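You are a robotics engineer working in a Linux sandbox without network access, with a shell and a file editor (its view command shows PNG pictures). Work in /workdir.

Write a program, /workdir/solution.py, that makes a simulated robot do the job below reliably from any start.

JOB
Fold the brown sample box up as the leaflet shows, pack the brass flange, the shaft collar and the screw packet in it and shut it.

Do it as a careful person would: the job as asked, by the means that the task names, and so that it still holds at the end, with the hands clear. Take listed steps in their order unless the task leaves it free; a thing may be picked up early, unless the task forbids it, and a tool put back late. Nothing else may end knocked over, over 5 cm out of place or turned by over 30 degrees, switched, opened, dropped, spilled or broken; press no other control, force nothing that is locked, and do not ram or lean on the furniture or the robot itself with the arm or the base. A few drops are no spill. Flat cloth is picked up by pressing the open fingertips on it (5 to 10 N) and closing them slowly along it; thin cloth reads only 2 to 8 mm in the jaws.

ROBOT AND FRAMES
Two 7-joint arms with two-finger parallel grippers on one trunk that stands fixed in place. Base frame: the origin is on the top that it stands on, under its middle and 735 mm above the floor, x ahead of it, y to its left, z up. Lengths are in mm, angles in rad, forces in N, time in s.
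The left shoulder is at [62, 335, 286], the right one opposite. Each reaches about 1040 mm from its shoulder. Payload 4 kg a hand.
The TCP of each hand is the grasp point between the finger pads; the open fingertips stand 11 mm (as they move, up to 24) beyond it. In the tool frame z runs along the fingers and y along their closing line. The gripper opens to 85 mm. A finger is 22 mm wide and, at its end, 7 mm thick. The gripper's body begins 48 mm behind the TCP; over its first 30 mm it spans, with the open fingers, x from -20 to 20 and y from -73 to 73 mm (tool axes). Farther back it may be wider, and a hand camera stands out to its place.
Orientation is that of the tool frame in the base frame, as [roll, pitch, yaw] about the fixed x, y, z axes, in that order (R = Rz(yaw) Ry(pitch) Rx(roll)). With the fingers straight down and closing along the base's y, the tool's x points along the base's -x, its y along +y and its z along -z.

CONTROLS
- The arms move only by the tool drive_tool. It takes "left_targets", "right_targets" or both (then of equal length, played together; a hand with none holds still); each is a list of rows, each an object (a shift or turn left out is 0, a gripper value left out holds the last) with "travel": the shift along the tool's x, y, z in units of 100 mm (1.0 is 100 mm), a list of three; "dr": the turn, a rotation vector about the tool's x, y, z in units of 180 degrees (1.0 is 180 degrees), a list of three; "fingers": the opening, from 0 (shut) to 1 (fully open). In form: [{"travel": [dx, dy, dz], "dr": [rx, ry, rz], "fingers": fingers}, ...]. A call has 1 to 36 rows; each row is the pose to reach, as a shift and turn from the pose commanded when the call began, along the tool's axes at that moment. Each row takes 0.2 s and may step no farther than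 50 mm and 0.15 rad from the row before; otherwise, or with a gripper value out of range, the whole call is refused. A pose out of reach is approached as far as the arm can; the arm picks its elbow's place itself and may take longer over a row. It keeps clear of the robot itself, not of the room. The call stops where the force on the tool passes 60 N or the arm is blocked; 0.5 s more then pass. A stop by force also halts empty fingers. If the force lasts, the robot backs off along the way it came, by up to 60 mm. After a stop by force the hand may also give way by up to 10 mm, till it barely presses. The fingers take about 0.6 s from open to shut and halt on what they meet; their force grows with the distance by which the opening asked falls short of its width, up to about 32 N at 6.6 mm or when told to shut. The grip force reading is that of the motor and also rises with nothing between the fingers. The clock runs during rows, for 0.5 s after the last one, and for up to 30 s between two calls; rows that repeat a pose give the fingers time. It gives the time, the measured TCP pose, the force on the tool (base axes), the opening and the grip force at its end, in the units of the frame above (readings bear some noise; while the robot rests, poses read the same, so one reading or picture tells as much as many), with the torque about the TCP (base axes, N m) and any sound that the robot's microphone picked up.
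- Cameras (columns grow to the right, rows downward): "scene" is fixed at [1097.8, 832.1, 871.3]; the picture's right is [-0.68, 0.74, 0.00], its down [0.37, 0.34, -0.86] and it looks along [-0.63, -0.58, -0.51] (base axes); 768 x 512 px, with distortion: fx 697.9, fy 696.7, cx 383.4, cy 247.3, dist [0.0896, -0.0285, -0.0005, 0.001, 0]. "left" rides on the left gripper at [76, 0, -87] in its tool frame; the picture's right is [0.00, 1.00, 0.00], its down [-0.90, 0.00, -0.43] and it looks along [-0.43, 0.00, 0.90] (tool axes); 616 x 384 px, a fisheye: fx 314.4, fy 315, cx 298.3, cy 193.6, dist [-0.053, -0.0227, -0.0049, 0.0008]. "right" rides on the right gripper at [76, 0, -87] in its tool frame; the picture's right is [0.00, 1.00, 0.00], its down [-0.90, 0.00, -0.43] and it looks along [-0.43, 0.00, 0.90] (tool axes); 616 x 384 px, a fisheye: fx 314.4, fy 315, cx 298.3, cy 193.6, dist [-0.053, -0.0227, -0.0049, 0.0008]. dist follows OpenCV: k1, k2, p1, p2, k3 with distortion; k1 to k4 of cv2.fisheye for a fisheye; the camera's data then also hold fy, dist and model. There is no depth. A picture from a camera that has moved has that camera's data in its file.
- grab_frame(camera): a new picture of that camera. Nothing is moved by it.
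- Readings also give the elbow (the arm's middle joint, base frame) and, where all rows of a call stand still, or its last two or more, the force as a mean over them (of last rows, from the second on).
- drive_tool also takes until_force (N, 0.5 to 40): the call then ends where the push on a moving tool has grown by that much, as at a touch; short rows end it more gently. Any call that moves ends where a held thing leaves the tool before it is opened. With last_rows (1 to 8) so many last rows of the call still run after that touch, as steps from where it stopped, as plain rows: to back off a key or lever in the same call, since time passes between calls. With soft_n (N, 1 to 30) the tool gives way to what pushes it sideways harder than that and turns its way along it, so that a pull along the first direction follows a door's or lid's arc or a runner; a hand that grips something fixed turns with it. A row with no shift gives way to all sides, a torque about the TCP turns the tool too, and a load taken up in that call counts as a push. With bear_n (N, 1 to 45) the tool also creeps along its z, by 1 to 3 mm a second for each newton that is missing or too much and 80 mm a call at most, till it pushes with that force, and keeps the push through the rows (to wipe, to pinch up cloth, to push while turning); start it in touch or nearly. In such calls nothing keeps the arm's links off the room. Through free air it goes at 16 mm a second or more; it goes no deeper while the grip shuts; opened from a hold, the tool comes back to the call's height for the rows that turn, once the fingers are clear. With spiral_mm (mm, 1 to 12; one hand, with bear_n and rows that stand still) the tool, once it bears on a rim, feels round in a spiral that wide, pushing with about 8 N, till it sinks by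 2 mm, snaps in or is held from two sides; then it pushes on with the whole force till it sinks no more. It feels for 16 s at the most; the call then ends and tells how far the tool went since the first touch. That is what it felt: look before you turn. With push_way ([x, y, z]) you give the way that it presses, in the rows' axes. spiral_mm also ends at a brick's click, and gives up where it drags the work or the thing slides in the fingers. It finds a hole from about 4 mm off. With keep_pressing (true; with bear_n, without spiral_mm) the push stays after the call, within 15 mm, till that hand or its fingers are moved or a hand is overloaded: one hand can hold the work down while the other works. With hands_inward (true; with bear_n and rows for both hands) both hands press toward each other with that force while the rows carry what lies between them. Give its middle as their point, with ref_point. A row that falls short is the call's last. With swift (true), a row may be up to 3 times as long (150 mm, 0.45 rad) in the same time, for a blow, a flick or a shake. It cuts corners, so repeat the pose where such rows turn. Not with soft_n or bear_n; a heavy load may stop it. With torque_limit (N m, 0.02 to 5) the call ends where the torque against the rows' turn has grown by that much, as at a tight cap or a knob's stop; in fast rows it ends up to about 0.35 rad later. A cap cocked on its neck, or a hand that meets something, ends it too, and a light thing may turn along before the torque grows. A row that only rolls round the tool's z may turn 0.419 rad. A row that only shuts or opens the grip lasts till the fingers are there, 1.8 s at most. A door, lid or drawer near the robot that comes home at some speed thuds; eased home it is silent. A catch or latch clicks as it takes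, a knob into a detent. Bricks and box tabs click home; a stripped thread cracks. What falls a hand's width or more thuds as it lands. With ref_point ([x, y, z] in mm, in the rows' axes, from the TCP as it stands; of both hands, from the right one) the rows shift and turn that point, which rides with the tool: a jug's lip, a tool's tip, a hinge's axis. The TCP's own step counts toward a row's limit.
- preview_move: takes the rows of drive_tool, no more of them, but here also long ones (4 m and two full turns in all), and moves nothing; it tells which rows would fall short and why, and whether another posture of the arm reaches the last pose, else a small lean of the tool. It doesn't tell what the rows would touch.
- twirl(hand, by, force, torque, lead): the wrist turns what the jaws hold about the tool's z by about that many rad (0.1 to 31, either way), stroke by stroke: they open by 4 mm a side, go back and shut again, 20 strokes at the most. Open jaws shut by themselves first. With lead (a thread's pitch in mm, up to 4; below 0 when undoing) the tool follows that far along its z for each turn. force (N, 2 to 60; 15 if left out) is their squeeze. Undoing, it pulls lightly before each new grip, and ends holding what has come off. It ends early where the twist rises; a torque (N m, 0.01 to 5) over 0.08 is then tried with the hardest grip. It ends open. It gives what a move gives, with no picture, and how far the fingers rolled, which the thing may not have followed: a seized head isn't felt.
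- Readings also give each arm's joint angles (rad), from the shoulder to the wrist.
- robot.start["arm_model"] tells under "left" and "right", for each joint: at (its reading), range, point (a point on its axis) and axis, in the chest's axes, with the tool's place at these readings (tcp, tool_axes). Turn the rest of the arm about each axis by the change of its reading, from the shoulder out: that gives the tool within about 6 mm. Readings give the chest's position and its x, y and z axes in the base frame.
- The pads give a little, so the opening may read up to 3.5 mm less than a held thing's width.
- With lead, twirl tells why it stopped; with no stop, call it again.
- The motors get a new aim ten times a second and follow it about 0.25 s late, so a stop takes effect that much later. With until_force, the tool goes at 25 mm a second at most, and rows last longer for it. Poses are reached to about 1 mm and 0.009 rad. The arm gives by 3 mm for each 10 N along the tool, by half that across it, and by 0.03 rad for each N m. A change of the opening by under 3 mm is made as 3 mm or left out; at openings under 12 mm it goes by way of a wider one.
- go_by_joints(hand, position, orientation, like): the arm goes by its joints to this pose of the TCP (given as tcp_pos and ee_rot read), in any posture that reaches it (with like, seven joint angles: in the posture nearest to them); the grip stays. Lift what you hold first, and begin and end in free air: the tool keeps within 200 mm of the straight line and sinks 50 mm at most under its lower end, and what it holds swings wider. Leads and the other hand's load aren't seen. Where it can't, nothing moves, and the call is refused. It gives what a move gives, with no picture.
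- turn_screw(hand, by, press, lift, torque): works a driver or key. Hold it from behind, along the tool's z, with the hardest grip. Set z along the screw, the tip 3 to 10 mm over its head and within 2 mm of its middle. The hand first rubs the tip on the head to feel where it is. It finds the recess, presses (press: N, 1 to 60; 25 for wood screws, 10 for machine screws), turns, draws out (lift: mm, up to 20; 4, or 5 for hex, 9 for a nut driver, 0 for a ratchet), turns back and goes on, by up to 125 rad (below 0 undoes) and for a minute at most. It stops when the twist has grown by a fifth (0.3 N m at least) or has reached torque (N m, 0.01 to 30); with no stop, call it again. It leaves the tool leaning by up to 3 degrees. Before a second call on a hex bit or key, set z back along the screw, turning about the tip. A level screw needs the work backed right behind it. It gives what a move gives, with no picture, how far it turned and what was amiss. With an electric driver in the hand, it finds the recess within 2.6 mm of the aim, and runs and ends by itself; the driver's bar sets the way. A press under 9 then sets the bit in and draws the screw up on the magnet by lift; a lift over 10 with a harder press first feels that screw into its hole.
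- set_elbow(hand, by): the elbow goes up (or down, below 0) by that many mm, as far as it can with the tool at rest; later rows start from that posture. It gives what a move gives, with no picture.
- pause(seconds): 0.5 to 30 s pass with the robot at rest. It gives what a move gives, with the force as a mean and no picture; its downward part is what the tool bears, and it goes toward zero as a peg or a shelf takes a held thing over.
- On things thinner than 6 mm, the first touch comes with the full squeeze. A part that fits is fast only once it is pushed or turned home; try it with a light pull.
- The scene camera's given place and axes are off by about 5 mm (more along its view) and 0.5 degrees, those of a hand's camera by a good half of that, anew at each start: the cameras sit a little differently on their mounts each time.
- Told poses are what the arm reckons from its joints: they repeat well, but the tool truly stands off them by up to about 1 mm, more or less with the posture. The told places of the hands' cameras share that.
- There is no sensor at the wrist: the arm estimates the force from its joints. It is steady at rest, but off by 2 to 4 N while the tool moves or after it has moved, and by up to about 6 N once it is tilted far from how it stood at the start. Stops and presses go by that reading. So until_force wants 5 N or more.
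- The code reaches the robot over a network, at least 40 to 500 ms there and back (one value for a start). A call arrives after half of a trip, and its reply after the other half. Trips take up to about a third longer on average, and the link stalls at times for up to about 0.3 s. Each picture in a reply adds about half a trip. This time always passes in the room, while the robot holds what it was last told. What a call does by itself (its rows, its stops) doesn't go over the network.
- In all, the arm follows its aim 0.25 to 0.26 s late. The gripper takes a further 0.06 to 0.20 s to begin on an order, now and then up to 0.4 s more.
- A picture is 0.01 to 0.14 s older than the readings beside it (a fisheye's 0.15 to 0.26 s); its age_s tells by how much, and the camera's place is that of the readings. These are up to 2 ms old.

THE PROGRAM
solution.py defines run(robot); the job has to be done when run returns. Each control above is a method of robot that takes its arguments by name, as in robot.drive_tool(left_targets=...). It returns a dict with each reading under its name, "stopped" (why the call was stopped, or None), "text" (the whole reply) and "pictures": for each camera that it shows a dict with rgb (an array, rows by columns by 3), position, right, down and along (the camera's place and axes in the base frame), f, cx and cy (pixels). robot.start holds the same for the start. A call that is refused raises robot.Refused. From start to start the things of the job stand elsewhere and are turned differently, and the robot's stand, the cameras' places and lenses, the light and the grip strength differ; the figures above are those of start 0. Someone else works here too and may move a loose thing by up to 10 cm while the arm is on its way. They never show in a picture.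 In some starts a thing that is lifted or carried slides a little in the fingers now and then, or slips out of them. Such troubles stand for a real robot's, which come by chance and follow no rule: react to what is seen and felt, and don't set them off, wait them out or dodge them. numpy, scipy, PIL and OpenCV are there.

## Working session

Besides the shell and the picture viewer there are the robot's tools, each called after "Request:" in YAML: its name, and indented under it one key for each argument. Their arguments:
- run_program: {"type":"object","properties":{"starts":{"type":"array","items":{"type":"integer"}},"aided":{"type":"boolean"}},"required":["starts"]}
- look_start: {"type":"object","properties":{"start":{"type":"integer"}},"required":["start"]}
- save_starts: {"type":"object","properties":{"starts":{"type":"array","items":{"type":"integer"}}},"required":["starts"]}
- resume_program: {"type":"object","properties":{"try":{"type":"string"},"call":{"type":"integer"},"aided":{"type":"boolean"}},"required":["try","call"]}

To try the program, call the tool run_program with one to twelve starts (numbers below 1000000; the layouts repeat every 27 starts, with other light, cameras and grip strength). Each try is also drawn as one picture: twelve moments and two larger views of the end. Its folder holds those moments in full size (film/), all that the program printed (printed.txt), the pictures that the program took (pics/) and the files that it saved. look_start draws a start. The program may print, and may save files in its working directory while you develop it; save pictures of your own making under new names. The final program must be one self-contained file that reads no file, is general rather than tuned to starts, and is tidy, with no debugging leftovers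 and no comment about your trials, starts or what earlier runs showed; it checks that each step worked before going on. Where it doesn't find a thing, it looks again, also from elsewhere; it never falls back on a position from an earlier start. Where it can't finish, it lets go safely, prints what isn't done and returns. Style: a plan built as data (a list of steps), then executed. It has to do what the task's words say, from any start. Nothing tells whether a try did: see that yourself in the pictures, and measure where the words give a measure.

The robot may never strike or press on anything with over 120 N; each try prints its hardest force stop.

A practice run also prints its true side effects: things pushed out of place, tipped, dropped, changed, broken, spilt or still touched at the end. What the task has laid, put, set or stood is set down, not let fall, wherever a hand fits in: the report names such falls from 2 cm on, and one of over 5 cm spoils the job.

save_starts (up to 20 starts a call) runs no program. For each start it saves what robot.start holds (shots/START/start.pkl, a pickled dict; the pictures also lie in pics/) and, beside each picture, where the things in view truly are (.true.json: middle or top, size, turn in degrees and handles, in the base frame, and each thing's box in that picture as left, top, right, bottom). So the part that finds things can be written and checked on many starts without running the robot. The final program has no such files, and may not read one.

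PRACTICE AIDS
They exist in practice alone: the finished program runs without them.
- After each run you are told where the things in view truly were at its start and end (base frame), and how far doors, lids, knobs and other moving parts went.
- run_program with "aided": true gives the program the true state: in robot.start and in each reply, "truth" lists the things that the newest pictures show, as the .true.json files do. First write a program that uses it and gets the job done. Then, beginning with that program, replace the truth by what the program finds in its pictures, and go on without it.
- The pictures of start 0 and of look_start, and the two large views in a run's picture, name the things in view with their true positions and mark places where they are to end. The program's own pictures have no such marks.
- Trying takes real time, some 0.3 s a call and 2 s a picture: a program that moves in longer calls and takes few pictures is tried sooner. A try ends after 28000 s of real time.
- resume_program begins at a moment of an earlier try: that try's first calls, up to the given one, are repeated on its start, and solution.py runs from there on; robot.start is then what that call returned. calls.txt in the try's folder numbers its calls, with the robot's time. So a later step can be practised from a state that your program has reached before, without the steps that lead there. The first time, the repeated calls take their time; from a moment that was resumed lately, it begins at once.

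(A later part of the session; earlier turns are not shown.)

```bash
cd /workdir; ls; wc -l src/*.py; cat my/mk.sh; cat my/sum.sh
```

```text
my
pics
runs
shots
solution.py
src
start0
  114 src/a_head.py
  102 src/b_arm.py
   78 src/c_box.py
  200 src/d_folds.py
  129 src/dev.py
  275 src/e_see.py
  233 src/f_room.py
  144 src/g_plan.py
  357 src/h_job.py
   16 src/i_run.py
   12 src/s1.py
    5 src/x1.py
 1665 total
cd /workdir/src; cat [a-i]_*.py $1 > ../solution.py
for d in /workdir/runs/$1_*; do echo "=== $(basename $d)"; grep -v -E "^  (loc|find|cal|survey|way|mine)|^(unfold|find the|check the|choose)|JOINTS" $d/log.txt | sed -e "s/[{}',]//g; s/: /=/g; s/  */ /g; s/real=[0-9]*//; s/^fold the //" | cut -c1-${2:-130}; done
```

```bash
cd /workdir/src; cat a_head.py b_arm.py c_box.py
```

```text
"""Fold the brown sample box, pack the flange, the collar and the screw packet, and shut it.

Lengths are in mm, angles in degrees. The box frame has its origin under the middle of the box's
floor, x toward one side wall and y toward the lid. Every fold is written down as hand strokes in
that frame; the box is then placed where both arms can make these strokes.
"""
import re
from collections import namedtuple
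from itertools import product

import cv2
import numpy as np
from scipy import ndimage, sparse
from scipy.optimize import least_squares
from scipy.sparse.csgraph import dijkstra
from scipy.spatial.transform import Rotation

HANDS = ("left", "right")
OTHER = {"left": "right", "right": "left"}
SIDE = {"left": 1, "right": -1}
UP = np.array([0.0, 0.0, 1.0])


class Trouble(Exception):
    """Something did not go as meant; the step may be tried again."""


# ---------------------------------------------------------------------------------- geometry

Pose = namedtuple("Pose", "p R gap")  # TCP, tool axes, opening of the fingers


def sin(deg):
    return np.sin(np.radians(deg))


def cos(deg):
    return np.cos(np.radians(deg))


def wrap(deg):
    return (deg + 180) % 360 - 180


def heading(deg):
    return np.stack([cos(deg), sin(deg), np.zeros_like(deg, float)], -1)


def azimuth(v):
    return np.degrees(np.arctan2(v[..., 1], v[..., 0]))


def dot(a, b):
    return np.einsum("...i,...i->...", a, b)


def norm(v):
    return np.sqrt(dot(v, v))


def turn(vector):
    """Rotation matrix of a rotation vector in degrees."""
    return Rotation.from_rotvec(np.radians(vector)).as_matrix()


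def placed(points, place):
    """Box-frame points (n, 3) in the base frame, for one place (x, y, yaw) or an array of them."""
    place = np.asarray(place, float)
    yaw = place[..., 2]
    axes = np.stack([heading(yaw), heading(yaw + 90), UP + 0 * place, place * (1, 1, 0)], -2)
    return np.c_[points, np.ones(len(points))] @ axes


def at_height(points, z):
    return np.concatenate([points[..., :2], np.full(points.shape[:-1] + (1,), float(z))], -1)


def carried(pose, place):
    """A box-frame pose in the base frame."""
    return Pose(placed([pose.p], place)[0], turn(UP * place[2]) @ pose.R, pose.gap)


def aim(camera, toward=0.0, lean=0.0):
    """Tool axes with the fingers down, the camera to one side and the wrist leaning to another."""
    upright = np.column_stack([heading(camera), heading(camera - 90), -UP])
    return turn(heading(toward + 90) * lean) @ upright


def finger_reach(gap):
    """How far the fingertips stand beyond the TCP."""
    return 24 - 13 * (gap / 85) ** 2.2


def tip(x, y, z, R, edge=(0, 0), gap=0.0):
    """The pose that puts a point of the fingertips' end plane (edge: its tool x, y) at x, y, z."""
    return Pose(np.array([x, y, z], float) - R @ [edge[0], edge[1], finger_reach(gap)], R, gap)


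def raised(pose, by):
    return pose._replace(p=pose.p + UP * by)


def tip_of(pose):
    return pose.p + pose.R[:, 2] * finger_reach(pose.gap)


def mirrored(pose):
    flip = np.diag([-1.0, 1, 1])
    return Pose(flip @ pose.p, flip @ pose.R @ np.diag([1.0, -1, 1]), pose.gap)


def grid(*axes):
    return np.stack(np.meshgrid(*axes, indexing="ij"), -1).astype(float)


# -------------------------------------------------------------------------------------- arms

SHOULDER = {"left": np.array([60.0, 330, 286]), "right": np.array([60.0, -330, 286])}
UPPER_ARM, FOREARM, WRIST_TO_TCP, LINK = 421.0, 314.0, 309.5, 52.0
NEAREST_WRIST, FARTHEST_WRIST, MOST_ROLL = 252.0, 700.0, 155.0
OVERHEAD = 320.0  # a hand this high passes over everything on the table


def wrist_of(pose):
    return pose.p - WRIST_TO_TCP * pose.R[:, 2]


def forearm_of(hand, wrist):
    """Direction from the raised elbow to the wrist, and the elbow's axis."""
    span = wrist - SHOULDER[hand]
    length = norm(span)
    bend = np.arccos(np.clip((FOREARM**2 + length**2 - UPPER_ARM**2) / (2 * FOREARM * length), -1, 1))
    slope = (np.arcsin(span[..., 2] / length) - bend)[..., None]
    return np.cos(slope) * heading(azimuth(span)) + np.sin(slope) * UP, heading(azimuth(span) + 90)


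def least_radius(wrist_height):
    """How far out a wrist this high must be for the upper arm to lean forward."""
    under_elbow = SHOULDER["left"][2] + UPPER_ARM - 3 - wrist_height
    return 46 + np.sqrt(np.maximum(FOREARM**2 - under_elbow**2, 0))


def reach_margin(hand, wrist, camera, fingers):
    """How far (about in mm) the arm stays from its limits; camera, fingers: the tool's x and z."""
    span = wrist - SHOULDER[hand]
    length = norm(span)
    along, axis = forearm_of(hand, wrist)
    outward = np.cross(along, axis)
    straight = camera - (dot(camera, along) / (1 + dot(fingers, along)))[..., None] * (along + fingers)
    twist = np.degrees(np.arctan2(dot(straight, axis), dot(straight, outward)))
    bend = np.degrees(np.arccos(np.clip(dot(fingers, along), -1, 1)))
    swivel = np.degrees(np.arctan2(-dot(fingers, axis), np.abs(dot(fingers, outward))))
    roll = np.maximum(np.abs(twist), np.abs(twist - swivel * np.minimum(1, bend / 20)))
    return np.min([length - NEAREST_WRIST, FARTHEST_WRIST - length, MOST_ROLL - roll, 108 - bend,
                   160 - np.abs(azimuth(span)), norm(span[..., :2]) - least_radius(wrist[..., 2]) + 15], 0)


def hand_balls(pose):
    """Balls (x, y, z, radius) that cover the hand up to the wrist."""
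    half, end = pose.gap / 2, finger_reach(pose.gap)
    balls = [(0, 0, -62, 26), (0, 0, -105, 39), (0, 0, -150, 41), (0, 0, -200, 41), (0, 0, -250, 44),
             (0, 0, -WRIST_TO_TCP, 58), (-40, 0, -101, 23), (80, 0, -101, 26), (48, 0, -112, 15)]
    for s in (-1, 1):
        balls += [(0, s * (half + 3), end - 8, 10), (0, s * (half + 4), end - 25, 12),
                  (0, s * (half + 13), end - 46, 20), (0, s * (41 + half / 4), -50, 24),
                  (57, s * 22, -153, 26)]
    balls = np.array(balls, float)
    balls[:, :3] = pose.p + balls[:, :3] @ pose.R.T
    return balls


def arm_balls(hand, pose):
    wrist = wrist_of(pose)
    elbow = wrist - FOREARM * forearm_of(hand, wrist)[0]
    links = np.r_[np.linspace(wrist, elbow, 7)[1:], np.linspace(elbow, SHOULDER[hand], 8)[1:-1]]
    return np.r_[hand_balls(pose), np.c_[links, np.full(len(links), LINK)]]


def ball_gap(a, b):
    return (norm(a[:, None, :3] - b[:, :3]) - a[:, None, 3] - b[:, 3]).min()


def glide(hand, start, goal):
    """Poses from start to goal that keep the wrist off the shoulder and never wind it up."""
    def numbers(pose):
        span = wrist_of(pose) - SHOULDER[hand]
        tilt = np.cross(-UP, pose.R[:, 2])
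        tilt *= np.degrees(np.arccos(np.clip(-pose.R[2, 2], -1, 1))) / max(norm(tilt), 1e-9)
        roll = wrap(azimuth((turn(-tilt) @ pose.R)[:, 0]) - azimuth(span))
        return np.r_[span[:2], pose.p[2], roll, (turn(-UP * azimuth(span)) @ tilt)[:2]]

    a, b = numbers(start), numbers(goal)
    swing = azimuth(b) - azimuth(a)
    count = int(max(norm((b - a)[:3]) + abs(swing), 5.6 * (abs(swing + b[3] - a[3]) + norm((b - a)[4:]))) / 42)
    poses = []
    for row in np.linspace(a, b, count + 2)[1:-1]:
        R = turn(UP * azimuth(row)) @ turn([*row[4:], 0]) @ aim(row[3])
        radius = max(norm(row[:2]), min(norm(a[:2]), norm(b[:2]), 280),
                     least_radius(row[2] - WRIST_TO_TCP * R[2, 2]))
        wrist = SHOULDER[hand] + radius * heading(azimuth(row))
        poses.append(Pose(np.r_[(wrist + WRIST_TO_TCP * R[:, 2])[:2], row[2]], R, goal.gap))
    return poses + [goal]


def upright(hand, bearing, z, roll, radius=0):
    """A pose with open fingers pointing down, at this bearing from the shoulder."""
    radius = max(radius, least_radius(z + WRIST_TO_TCP))
    return Pose(at_height(SHOULDER[hand] + radius * heading(bearing), z), aim(bearing + roll), 85.0)


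def bearing_of(hand, pose):
    return azimuth(wrist_of(pose) - SHOULDER[hand])


def roll_of(hand, pose):
    return wrap(azimuth(pose.R[:, 0]) - bearing_of(hand, pose))

# ----------------------------------------------------------------------------------- the box

Panel = namedtuple("Panel", "parent hinge out outline")  # out: the way it lies from its crease


def strip(y0, y1, half0, half1):
    return [(-half0, y0), (half0, y0), (half1, y1), (-half1, y1)]


def box_panels():
    panels = {
        "floor": Panel(None, (0, 0), 0, strip(-61.5, 61.5, 76.5, 76.5)),
        "front wall": Panel("floor", (0, -61.5), -90, strip(-61.5, -106.5, 76.5, 76.5)),
        "wall top": Panel("front wall", (0, -106.5), -90, strip(-106.5, -113, 74, 74)),
        "inner wall": Panel("wall top", (0, -113), -90, strip(-113, -157, 73, 72)),
        "back wall": Panel("floor", (0, 61.5), 90, strip(61.5, 106.5, 76.5, 76.5)),
        "lid": Panel("back wall", (0, 106.5), 90, strip(106.5, 219.5, 72.5, 72.5)),
        "lid flap": Panel("lid", (0, 219.5), 90, strip(219.5, 257, 66.5, 56)),
    }
    paired = {
        "side": Panel("floor", (76.5, 0), 0, [(76.5, -58.5), (121, -58.5), (121, 58.5), (76.5, 58.5)]),
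        "front ear": Panel("side", (99, -58.5), -90,
                           [(79.5, -58.5), (119.5, -58.5), (119.5, -99), (109.5, -117), (79.5, -117)]),
        "back ear": Panel("side", (99, 58.5), 90,
                          [(79.5, 58.5), (119.5, 58.5), (119.5, 93), (109.5, 111), (79.5, 111)]),
        "lid wing": Panel("lid", (72.5, 176), 0, [(72.5, 113), (80, 115), (92, 126), (102, 140),
                                                  (109, 154), (109, 198), (72.5, 213)]),
        "tab": Panel("inner wall", (41, -157), -90, [(25, -157), (58, -157), (58, -160), (25, -160)]),
    }
    for (side, s), (name, p) in product((("right ", 1), ("left ", -1)), paired.items()):
        panels[side + name] = Panel(side + p.parent if p.parent in paired else p.parent,
                                    (s * p.hinge[0], p.hinge[1]), p.out if s > 0 else 180 - p.out,
                                    [(s * x, y) for x, y in p.outline])
    return panels


PANELS = box_panels()
CARD = 3.0


def panel_frames(angles):
    """For each panel, the matrix (3, 4) that takes its flat points to their folded places."""
    frames = {}
    for name, panel in PANELS.items():
        own = np.eye(4)
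        if angles.get(name):
            pivot = np.array([*panel.hinge, CARD / 2])
            own[:3, :3] = turn(heading(panel.out - 90) * angles[name])
            own[:3, 3] = pivot - own[:3, :3] @ pivot
        frames[name] = frames[panel.parent] @ own if panel.parent else own[:3]
    return frames


def part_way(old, new, part):
    return {name: old.get(name, 0) + (angle - old.get(name, 0)) * part for name, angle in new.items()}


def rim(name, spacing, z):
    """Points round a flat panel (homogeneous), and the directions of the edges they lie on."""
    corners = np.array(PANELS[name].outline, float)
    points, ways = [], []
    for a, b in zip(corners, np.roll(corners, -1, 0)):
        count = int(norm(b - a) / spacing + 0.5)
        points += [[*(a + (b - a) * (i + 0.5) / count), z, 1] for i in range(count)]
        ways += [[*(b - a) / norm(b - a), 0, 0]] * count
    return np.reshape(points, (-1, 4)), np.reshape(ways, (-1, 4))


def slab(name):
    return np.array([(x, y, z, 1) for x, y in PANELS[name].outline for z in (0, CARD)])


def box_points(angles, spacing=28):
    """A sparse cloud over the edges of all panels, in the box frame."""
    return np.vstack([np.r_[slab(name)[::2], rim(name, spacing, 0)[0]] @ frame.T
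                      for name, frame in panel_frames(angles).items()])
```

```bash
cd /workdir/src; cat d_folds.py
```

```text
# --------------------------------------------------------------------------------- the folds

# role: "hold" or "work"; press: N that the hand keeps bearing down with; dwell: s of rest after it
Stroke = namedtuple("Stroke", "role poses step press dwell", defaults=(46.0, 0, 0))
# ways: alternative lists of strokes; angles: what creases rest at afterwards; least: what will do
Fold = namedtuple("Fold", "name ways angles least")
# how far a holding fingertip must stay from the wall that its hand leans over, by the camera's side
WALL_ROOM = {90: 64, -90: 64, 180: 42}


def swung(hinge, out, angle, radius, off):
    """The point of a panel at this angle that lies radius from the crease and off its middle."""
    along, up = radius * cos(angle) - off * sin(angle), radius * sin(angle) + off * cos(angle)
    return np.array([*hinge, CARD / 2]) + along * heading(out) + up * UP


def poses_of(way, role):
    return [pose for stroke in way if stroke.role == role for pose in stroke.poses]


def flipped(way):
    return [stroke._replace(poses=[mirrored(pose) for pose in stroke.poses]) for stroke in way]


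def usable(ways):
    """Those ways in which the working hand stays off the holding one."""
    def apart(way):
        holder = next(hand_balls(stroke.poses[-1]) for stroke in way if stroke.press)
        return all(ball_gap(holder, hand_balls(pose)) > 0 for pose in poses_of(way, "work"))

    return [way for way in ways if apart(way)]


def corner_drop(R):
    """How far the lowest corner of the shut fingertips lies under their middle."""
    return 11 * abs(R[2, 0]) + 7 * abs(R[2, 1])


def held(x, y, z, R, work, edge=(0, 0), force=30):
    """The working strokes, with the other hand pressing the box down at x, y, z meanwhile."""
    near = tip(x, y, z + 5 + corner_drop(R), R, edge)
    return [Stroke("hold", [raised(near, by) for by in (88, 50, 22, 8, 2, 0)], press=force), *work,
            Stroke("hold", [raised(near, 10), raised(near, 88)])]


def landing(at, hover=100):
    """Down to the table, ever more slowly; at(z) gives the pose."""
    return Stroke("work", [at(z) for z in (hover, 40, 12, 4, 1.5, -0.7)])


def crease_ways(hinge, out, length, peak, dwell, across, aside):
    """Catch a flat panel by its edge, roll it up and over to peak, so that it rests upright.

    The holding hand keeps off a wall that stands across mm from the crease; where it turns its
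    broad side to that, it stands aside of the working one. Both hands may lean along the crease.
    """
    radius, ways = length - 6.5, []
    for tilt, camera in product((0, 13, -13), (90, -90, 180)):
        lean = turn(heading(out) * tilt)
        R = lean @ aim(out)

        def at(angle, radius, off):
            return tip(*swung(hinge, out, angle, radius, off) + UP * 7 * abs(sin(tilt)), R, (-11, 0))

        work = [landing(lambda z: at(0, length + 8, z - CARD / 2)),
                Stroke("work", [at(0, radius, -2.2)], step=3),
                Stroke("work", [at(a, radius, -2) for a in range(6, 91, 6)]),
                Stroke("work", [at(a, radius - 2, -1.5) for a in np.linspace(103, peak, 6)], dwell=dwell),
                Stroke("work", [at(a, radius - 2, -1.5) for a in np.linspace(peak - 12, 62, 7)]
                       + [at(0, radius, 65), at(0, radius, 100)])]
        spot = np.array([*hinge, CARD]) - (across - WALL_ROOM[camera]) * heading(out)
        spot += aside * sin(camera) * heading(out + 90)
        ways.append(held(*spot, lean @ aim(out + camera, out + 180, 17), work))
    return usable(ways)


def ear_ways(end):
    """Sweep an ear of the right side inward, then squeeze it against that side; end: its y sign."""
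    ways = []
    for camera, holder_camera, tilt in product((-90, 90), (180, 90, -90), (0, 13, -13)):
        R = aim(camera)

        def at(x, y, z, gap):
            return tip(x + gap / 2, end * y, z, R, gap=gap)

        def swept(angle):
            along, across = heading(angle + 90)[:2], heading(angle)[:2]
            corners = np.array([(0, 11), (0, -11), (-7, 11), (-7, -11), (-13, 8), (-13, -8)])
            depth = -corners @ across
            touch = np.average(corners, 0, np.exp(depth - depth.max()))
            x, y = ((76.5, 58.5) + (44 - max(0, angle - 60) / 10 - touch @ along) * along
                    + (CARD / 2 + depth.max()) * across)
            return at(x, y, np.interp(angle, (-10, 20), (5, 9)), 51 * np.clip((angle - 30) / 60, 0, 1))

        work = [Stroke("work", [at(140, 86, z, 0) for z in (100, 60, 30, 12, 6)] + [swept(-40), swept(-25)]),
                Stroke("work", [swept(angle) for angle in (-15, -10, -5, 0, 5, 10, 15, *range(20, 131, 10))]),
                Stroke("work", [at(66, 34.5, 10, 12)] * 4),
                Stroke("work", [at(58, 34.5, 10, 20)] * 2 + [at(55, 34.5, z, 20) for z in (30, 45, 60, 100)])]
        holder = turn(heading(0) * tilt) @ aim(holder_camera, 180, 17)
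        ways.append(held(WALL_ROOM[holder_camera] - 76.5, 0, CARD, holder, work, force=15))
    return usable(ways)


def front_held(work):
    return usable([held(WALL_ROOM[camera] - 76.5, y, CARD, aim(camera, toward, 18), work)
                   for camera, toward, y in ((90, 165, 30), (-90, 165, 30), (180, 180, 22))])


def front_wall_ways():
    """Roll the inner wall up by its edge, pinch it and draw the front wall upright by it."""
    def edge(angle, radius, off=-2.2):
        return tip(*swung((42, -110), -90, angle, radius, off), aim(-90), (-11, 0))

    def pinch(y, z, gap):
        return tip(35, y + gap / 2, z, aim(0), gap=gap)

    def drawn(angle, gap=0):
        return pinch(-61 - 45 * cos(angle) - gap / 2, 24.5 + 45 * sin(angle), gap)

    work = [landing(lambda z: edge(0, 57, z - CARD / 2)),
            Stroke("work", [edge(0, 47)], step=3),
            Stroke("work", [edge(a, max(43, 47 - a / 5)) for a in range(7, 71, 7)]),
            Stroke("work", [edge(70, 66), edge(0, 50, 80), pinch(-166, 75, 60), pinch(-166, 20, 60),
                            pinch(-166, 8, 60)]),
            Stroke("work", [pinch(-150, 14, 55), pinch(-138, 22, 48), pinch(-124, 30, 36),
                            pinch(-110, 34, 22)] + [pinch(-107, 34, 0)] * 3),
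            Stroke("work", [drawn(a) for a in (20, 30, 40, 50, 60, 70, 80, 90, 93)], dwell=20),
            Stroke("work", [drawn(a) for a in (90, 80, 70, 60)] + [drawn(60, 20)] * 3
                   + [pinch(-100, 125, 30)])]
    ways = front_held(work)
    return ways + [flipped(way) for way in ways]


def inner_wall_ways():
    """Push the inner wall over and down, close the fingers on both walls, press the tabs home."""
    def at(y, z, gap, lean):
        return tip(50, y, z, aim(0, -90, lean), (0, -gap / 2), gap)

    over = [(-125, 125, 0, 30), (-118, 62, 0, 30), (-100, 62, 0, 30), (-82, 62, 0, 30), (-68, 62, 0, 30),
            (-62, 62, 12, 30), (-58, 62, 12, 30), (-50, 61, 21, 30), (-42, 59, 29, 30), (-35, 56, 35, 30),
            (-29, 52, 40, 30)]
    down = [(-26, 45, 41, 25), (-26, 38, 39, 20), (-28, 31, 36, 15), (-31, 25, 32, 10), (-35, 20, 28, 5),
            (-39, 17, 24, 0), (-43, 16, 20, 0), (-48, 16, 14.5, 0)] + [(-51.5, 16, 11, 0)] * 3
    work = [Stroke("work", [at(*row) for row in over + down])]
    ways = []
    for way in front_held(work):
        R = turn(heading(90) * -6) @ way[0].poses[0].R
        top = [tip(-48, -58, z, R) for z in (90, 58, 53, 50, 47, 44, 42, 42, 42)]
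        ways.append(way + [Stroke("hold", top), Stroke("work", [at(-50, 16, 14, 0)] * 3),
                           Stroke("hold", [raised(top[0], 10)]),
                           Stroke("work", [at(-45, 16, 26, 0)] * 3 + [at(-45, 100, 26, 0)])])
    return ways + [flipped(way) for way in ways]


def lid_ways():
    """Crease the lid, push the back wall up and tip the lid shut.

    The holding finger leans on the front wall so that the flap slides down it into the box.
    """
    R = aim(-90, 0, 15)

    def at(y, z):
        return tip(30, y, z + 1.8, R, (11, 0))

    def lid(angle, radius, off=-2):
        return at(*swung((0, 106.5), 90, angle, radius, off)[1:])

    work = [Stroke("work", [at(242, 100), at(242, 40), at(242, 12), at(238, 4), at(232, 1.5), at(226, 0)]),
            Stroke("work", [lid(0, 114, -1.5), lid(1.5, 111.5)]
                   + [lid(a, 111) for a in (4, 8, 14, 20, 30, 40, 50, 60, 70, 80, 90, 97)], dwell=10),
            Stroke("work", [lid(a, 111.5) for a in (85, 70, 55, 45)] + [at(215, 70), at(215, 5)]),
            Stroke("work", [at(170, 5), at(140, 9), at(120, 12), at(109, 12)]
                   + [at(58 + 45 * cos(a), 12 + 45 * sin(a)) for a in range(10, 71, 10)]
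                   + [at(65, 55), at(58, 54), at(52, 54)], dwell=10),
            Stroke("work", [at(48, 70), at(30, 90), at(8, 92), at(2, 80), at(-4, 70), at(-8, 60), at(-10, 52),
                            at(-10, 47), at(-10, 44)], dwell=10),
            Stroke("work", [at(-10, 60), at(20, 130)])]
    ways = [held(-40, -52.8, 50, aim(-90, -90, 20), work, (-11, 0), 25)]
    return ways + [flipped(way) for way in ways]


def both_sides(name, ways, angles, least):
    return [Fold(side + name, own_ways, {side + part: angle for part, angle in angles.items()}, {side + name: least})
            for side, own_ways in (("right ", ways), ("left ", [flipped(way) for way in ways]))]


FOLDS = [
    *both_sides("side", crease_ways((76.5, 0), 0, 44.5, 159, 25, 153, 44),
                {"side": 92, "front ear": -28, "back ear": -28}, 87),
    *both_sides("front ear", ear_ways(-1), {"front ear": 89}, 70),
    *both_sides("back ear", ear_ways(1), {"back ear": 89}, 70),
    Fold("front wall", front_wall_ways(), {"front wall": 51, "wall top": 15, "inner wall": 12}, {"front wall": 35}),
    Fold("inner wall", inner_wall_ways(), {"front wall": 90, "wall top": 92, "inner wall": 88},
         {"front wall": 84, "inner wall": 75}),
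    *both_sides("lid wing", crease_ways((72.5, 172), 0, 36.5, 171, 1, 153, 40), {"lid wing": 94}, 86),
    Fold("lid flap", crease_ways((0, 219.5), 90, 37.5, 140, 0, 160, 0), {"lid flap": 77}, {"lid flap": 62}),
    Fold("lid", lid_ways(), {"back wall": 87, "lid": 91, "lid flap": 88}, {"back wall": 80, "lid": 84}),
]
TRAY_FOLDS = 8  # these make the open tray; the others shut it
```

```bash
cd /workdir/src; cat e_see.py
```

```text
# ------------------------------------------------------------------------------------ seeing

def robot_balls():
    """Balls over the parts of the robot that stand still: the arms' bases and the camera pole."""
    balls = [(*SHOULDER[hand][:2], z, 50 if z < 240 else 62) for hand in HANDS for z in range(0, 301, 30)]
    balls += [(0, 0, z, 48) for z in (0, 25)] + [(x, 0, 88, 29) for x in range(-60, 41, 20)]
    balls += [(-0.3 * (z - 90), 0, z, 22) for z in range(110, 600, 30)]
    return np.array(balls, float)


ROBOT = robot_balls()
TINT = (-0.07, -0.10)  # about log(red / green) and log(blue / green) of the table


def table_cells(size):
    return grid(np.arange(-200, 600, size), np.arange(-700, 700, size))


def ring_mean(image, inner, outer):
    distance = norm(grid(*[np.arange(-outer, outer + 1)] * 2))
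    kernel = ((distance >= inner) & (distance <= outer)).astype("f4")
    return cv2.filter2D(image.astype("f4"), -1, kernel / kernel.sum())


class View:
    """One picture, with its colours taken relative to the table's."""

    def __init__(self, camera, picture, mounts, in_the_way):
        self.camera, self.picture, self.mounts, self.in_the_way = camera, picture, mounts, in_the_way
        light = np.log(cv2.GaussianBlur(picture["rgb"].astype("f4"), (0, 0), 0.7) + 4)
        colour = np.dstack([light[..., 0] - light[..., 1], light[..., 2] - light[..., 1], light[..., 1]])
        lit = colour[::3, ::3][colour[::3, ::3, 2] > 4]
        table = np.array([*TINT, 5.0])
        for width in (0.07, 0.05, 0.04, 0.03):
            near = lit[norm((lit[:, :2] - table[:2]) * (1, 0.6)) < width]
            table = np.median(near, 0) if len(near) > 100 else table
        self.colour = (colour - table).astype("f4")

    def eye(self, mount=None):
        """The camera's place and axes, corrected for how it sits on its mount."""
        mount = self.mounts[self.camera] if mount is None else mount
        axes = np.column_stack([self.picture[key] for key in ("right", "down", "along")])
        return self.picture["position"] + axes @ mount[:3], axes @ turn(mount[3:])

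    def colours(self, points):
        """Warmth, blueness and brightness at points (rows, columns, 3); NaN outside the picture."""
        position, axes = self.eye()
        x, y, z = np.moveaxis((points - position) @ axes, -1, 0)
        off_axis = np.hypot(x, y) + 1e-9
        angle, k = np.arctan2(off_axis, z), self.picture["dist"]
        if self.picture["model"] == "fisheye":
            spread, seen = angle * np.polyval([*k[::-1], 1], angle**2), angle < 1.03
        else:
            slope = np.tan(np.minimum(angle, 0.8))
            spread, seen = slope * np.polyval([k[4], k[1], k[0], 1], slope**2), angle < 0.8
        u = np.where(seen, self.picture["cx"] + self.picture["f"] * spread * x / off_axis, -9)
        v = self.picture["cy"] + self.picture["fy"] * spread * y / off_axis
        found = cv2.remap(self.colour, u.astype("f4"), v.astype("f4"), cv2.INTER_LINEAR,
                          borderValue=(np.nan,) * 3)
        return np.moveaxis(found, -1, 0)

    def open_to(self, points):
        """Which points are not hidden behind the robot."""
        position = self.eye()[0]
        rays = points - position
        length = norm(rays)[..., None]
        centres, radii = self.in_the_way[:, :3] - position, self.in_the_way[:, 3]
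        along = rays @ centres.T / length
        hit = (norm(centres)**2 - along**2 < radii**2) & (along > 0) & (along < length + radii)
        return ~hit[..., norm(centres) > radii + 12].any(-1)

    def pixel_size(self, points):
        return norm(points - self.eye()[0]) / self.picture["f"]


def is_table(colours):
    warm, blue, bright = colours
    return (np.abs(warm) < 0.065) & (np.abs(blue) < 0.09) & (bright > -1.3)


def is_card(colours):
    warm, blue, bright = colours
    return (warm > 0.19) & (warm < 0.7) & (blue < -0.12) & (blue > -0.1 - 1.3 * warm) & (bright > -1.5)


def cast(points, eye):
    """Where points appear on the table top, seen from eye."""
    stretch = eye[2] / np.maximum(eye[2] - points[..., 2:], 0.15 * eye[2])
    return eye[:2] + (points[..., :2] - eye[:2]) * stretch


def in_box_frame(point, place):
    return turn(-UP * place[2]) @ (point - [place[0], place[1], 0])


def silhouette(frames, eye, size):
    """The box's image on the table top as a square mask round the box frame's origin."""
    mask = np.zeros((int(800 / size),) * 2, np.uint8)
    for name, frame in frames.items():
        corners = (cast(slab(name) @ frame.T, eye)[:, ::-1] + 400) / size
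        cv2.fillConvexPoly(mask, cv2.convexHull((corners * 16).round().astype("i4")), 1, shift=4)
    return mask


def search_box(views, angles, around, shift, swing):
    """The place, within shift mm and swing degrees of around, where card and table fit best."""
    size, half = 4, 100
    span = np.arange(-half - shift // size, half + shift // size) * size
    cells = at_height(grid(around[0] + span, around[1] + span), 0)
    yaws = around[2] + np.arange(-swing, swing + 1, 4.0)
    scores = 0
    for view in views:
        colours = view.colours(cells)
        card, table = is_card(colours).astype("f4"), is_table(colours).astype("f4")
        evidence = card * (cv2.dilate(table, np.ones((25, 25))) + 0.3) - table * 1.3
        layers = []
        for yaw in yaws:
            eye = in_box_frame(view.eye()[0], (*around[:2], yaw))
            mask = silhouette(panel_frames(angles), eye, size)
            mask = cv2.warpAffine(mask, cv2.getRotationMatrix2D((half, half), yaw, 1), mask.shape)
            pattern = 2.0 * mask - cv2.dilate(mask, np.ones((15, 15)))
            layers.append(cv2.matchTemplate(evidence, pattern.astype("f4"), cv2.TM_CCORR))
        scores = scores + np.array(layers)
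    k, i, j = np.unravel_index(np.argmax(scores), scores.shape)
    return np.array([around[0] + span[i + half], around[1] + span[j + half], yaws[k]])


RIMS = {name: [np.vstack(part) for part in zip(rim(name, 6, 0), rim(name, 6, CARD))] for name in PANELS}
Edges = namedtuple("Edges", "view panel point normal ray weight missed")


def find_edges(view, place, angles, reach):
    """Along the box's expected outline: where card truly gives way to table, within reach mm."""
    position, axes = view.eye()
    frames, eye = panel_frames(angles), in_box_frame(position, place)
    mask = silhouette(frames, eye, 0.5)
    panel = np.concatenate([np.full(len(RIMS[name][0]), i) for i, name in enumerate(frames)])
    flat, way = (np.vstack([RIMS[name][k] for name in frames]) for k in (0, 1))
    matrices = np.array(list(frames.values()))[panel]
    spot, ahead = (cast(np.einsum("nij,nj->ni", matrices, p), eye) for p in (flat, flat + way))
    normal = (ahead - spot)[:, ::-1] * (1, -1) / np.maximum(norm(ahead - spot), 1e-6)[:, None]

    def covered(offset):
        i, j = np.clip((spot + normal * offset + 400) * 2, 0, 1599).round().astype(int).T
        return mask[i, j] > 0

    normal[covered(1.0)] *= -1
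    keep = covered(-1.0) & covered(-3) & ~covered(0.8) & ~covered(3) & ~covered(6)
    panel, flat, normal = panel[keep], flat[keep], placed(at_height(normal[keep], 0), (0, 0, place[2]))
    spot = placed(at_height(spot[keep], 0), place)
    pixel = np.maximum(view.pixel_size(spot), 0.5)
    steps = np.arange(-60, 61)
    offsets = steps * pixel[:, None] / 2
    colours = view.colours(spot[:, None] + normal[:, None] * offsets[..., None])
    card, table = (ndimage.uniform_filter1d(test(colours).astype(float), 5) for test in (is_card, is_table))
    fit = (np.roll(card, 5, 1) > 0.7) & (np.roll(table, -6, 1) > 0.7) & (np.abs(steps) < 50)
    fit &= np.abs(offsets) <= reach
    fall = np.nan_to_num(np.roll(colours[0], 2, 1) - np.roll(colours[0], -2, 1))
    best = np.argmax(np.where(fit, fall + 1 - 0.05 * np.abs(offsets) / reach, 0), 1).clip(9, 111)
    profile = np.take_along_axis(colours[0], best[:, None] + np.arange(-7, 8), 1)
    inside, outside = profile[:, :3].mean(1), profile[:, -3:].mean(1)
    found = fit.any(1) & (inside - outside > 0.15)
    share = ((profile[:, 2:-2] - outside[:, None]) / np.maximum(inside - outside, 0.1)[:, None]).clip(0, 1)
    edge = spot + normal * ((steps[best] - 5.5 + share.sum(1)) * pixel / 2)[:, None]
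    missed = ~found & ((table[:, 53] > 0.7) | ((card[:, 67] > 0.7) & (colours[2, :, 67] > -0.3)))
    return Edges(view, panel[found], flat[found], normal[found, :2], ((edge - position) @ axes)[found],
                 1 / (0.5 + pixel[found]), panel[missed])


Fit = namedtuple("Fit", "place angles found missed spread")


def fit_box(views, place, angles, reaches=(12, 5, 3), calibrate=()):
    """Fit the box's place and the bent creases, and if asked the mounts of cameras, to its outline."""
    bent = [name for name, angle in angles.items() if angle]
    first = np.r_[place, [angles[name] for name in bent], np.zeros(6 * len(calibrate))]
    leeway = np.r_[100, 100, 30, [1.5] * len(bent), [1, 1, 1, 0.1, 0.1, 0.1] * len(calibrate)]

    def unpack(x):
        mounts = x[3 + len(bent):].reshape(-1, 6)
        return x[:3], {**angles, **dict(zip(bent, x[3:]))}, dict(zip(calibrate, mounts))

    def errors(x):
        place, angles, mounts = unpack(x)
        matrices, parts = np.array(list(panel_frames(angles).values())), []
        for e in edges:
            position, axes = e.view.eye(mounts.get(e.view.camera))
            model = cast(placed(np.einsum("nij,nj->ni", matrices[e.panel], e.point), place), position)
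            rays = e.ray @ axes.T
            seen = position[:2] - rays[:, :2] * position[2] / rays[:, 2:]
            off = ((seen - model) * e.normal).sum(1) * e.weight
            parts.append(off / (1 + (off / 0.8)**2)**0.3)
        return np.r_[np.concatenate(parts), (x - first) / leeway]

    x = first
    for reach in reaches:
        edges = [find_edges(view, *unpack(x)[:2], reach) for view in views]
        result = least_squares(errors, x, x_scale=leeway.clip(0, 1), max_nfev=12)
        x = result.x
        views[0].mounts.update(unpack(x)[2])
    spread = np.sqrt(np.diag(np.linalg.inv(result.jac.T @ result.jac)))[:3] * (1, 1, 3)
    edges = [find_edges(view, *unpack(x)[:2], 2.5) for view in views]
    return Fit(*unpack(x)[:2], np.concatenate([e.panel for e in edges]),
               np.concatenate([e.missed for e in edges]), spread.max())


def search_shape(views, place, angles, old, new):
    """The angles, for creases that were to go from old to new, at which the box covers the most card."""
    size, seen = 1.6, []
    cells = at_height(grid(*[np.arange(-400, 400, size)] * 2), 0)
    for view in views:
        colours = view.colours(placed(cells.reshape(-1, 3), place).reshape(cells.shape))
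        seen.append((in_box_frame(view.eye()[0], place), is_card(colours).astype(int) - is_table(colours)))

    def score(trial):
        frames = panel_frames({**angles, **trial})
        return (sum(evidence[silhouette(frames, eye, size) > 0].sum() for eye, evidence in seen)
                - sum(abs(trial[name] - new[name]) for name in new))

    best = max((part_way(old, new, part) for part in np.linspace(0, 1.1, 23)), key=score)
    for name in [*new] * min(2, len(new)):
        best = max(({**best, name: best[name] + change} for change in range(-30, 31, 3)), key=score)
    return {**angles, **best}


def fit_fold(views, place, angles, old, new):
    """Like fit_box, for a box whose creases may be anywhere between old and new."""
    fit = fit_box(views, place, {**angles, **new})
    return fit_box(views, fit.place, search_shape(views, fit.place, angles, old, new)) if new else fit


def sound(fit):
    return len(fit.found) >= 30 and len(fit.missed) < 0.25 * len(fit.found) and fit.spread < 0.8


def item_marks(name, colours):
    """How well each spot of a top view with 2 mm cells looks like the middle of this item."""
    warm, blue, bright = colours
    if name == "brass flange":
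        gold = (warm > 0.15) & (blue < -0.25 - warm)
        return ring_mean(gold, 4, 9) - ring_mean(gold, 14, 17)
    if name == "screw packet":
        green = packet_mask(colours)
        return ring_mean(green, 0, 12) - ring_mean(green, 19, 23)
    steel = (warm > 0.055) & (warm < 0.2) & (blue > -0.09) & (bright > -0.9)
    ground = is_table(colours) | is_card(colours)
    return (ring_mean(steel, 6, 9) - ring_mean(steel, 14, 17)) * np.minimum(1, 1.6 * ring_mean(ground, 14, 17))


def packet_mask(colours):
    green = ((colours[0] < -0.16) & (colours[1] < 0.1)).astype(np.uint8)
    return cv2.morphologyEx(green, cv2.MORPH_CLOSE, cv2.getStructuringElement(cv2.MORPH_ELLIPSE, (19, 19)))


def find_item(name, views, cells, floor=0.0):
    """The place (x, y, yaw of its width) of an item among cells (2 mm apart), or None."""
    cells = at_height(cells, floor + (8 if name == "brass flange" else 15))
    total, weights, tops = 0, 1e-9, []
    for view in views:
        tops.append(view.colours(cells))
        visible = np.kron(view.open_to(cells[::4, ::4]), np.ones((4, 4)))[:cells.shape[0], :cells.shape[1]]
        weight = (ring_mean(visible * np.isfinite(tops[-1][0]), 0, 10) > 0.8) / view.pixel_size(cells)**3
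        total, weights = total + weight * item_marks(name, tops[-1]), weights + weight
    marks = cv2.GaussianBlur(total / weights, (0, 0), 1.5)
    best = np.unravel_index(np.argmax(marks), marks.shape)
    if marks[best] < 0.35:
        return None
    if name != "screw packet":
        return np.r_[cells[best][:2], 0]
    labels = ndimage.label(packet_mask(max(tops, key=lambda top: item_marks(name, top)[best])))[0]
    blob = cells[labels == labels[best]][:, :2].astype("f4")
    middle, (length, width), yaw = cv2.minAreaRect(blob)
    return np.r_[middle, yaw + 90 * (width < length)]
```

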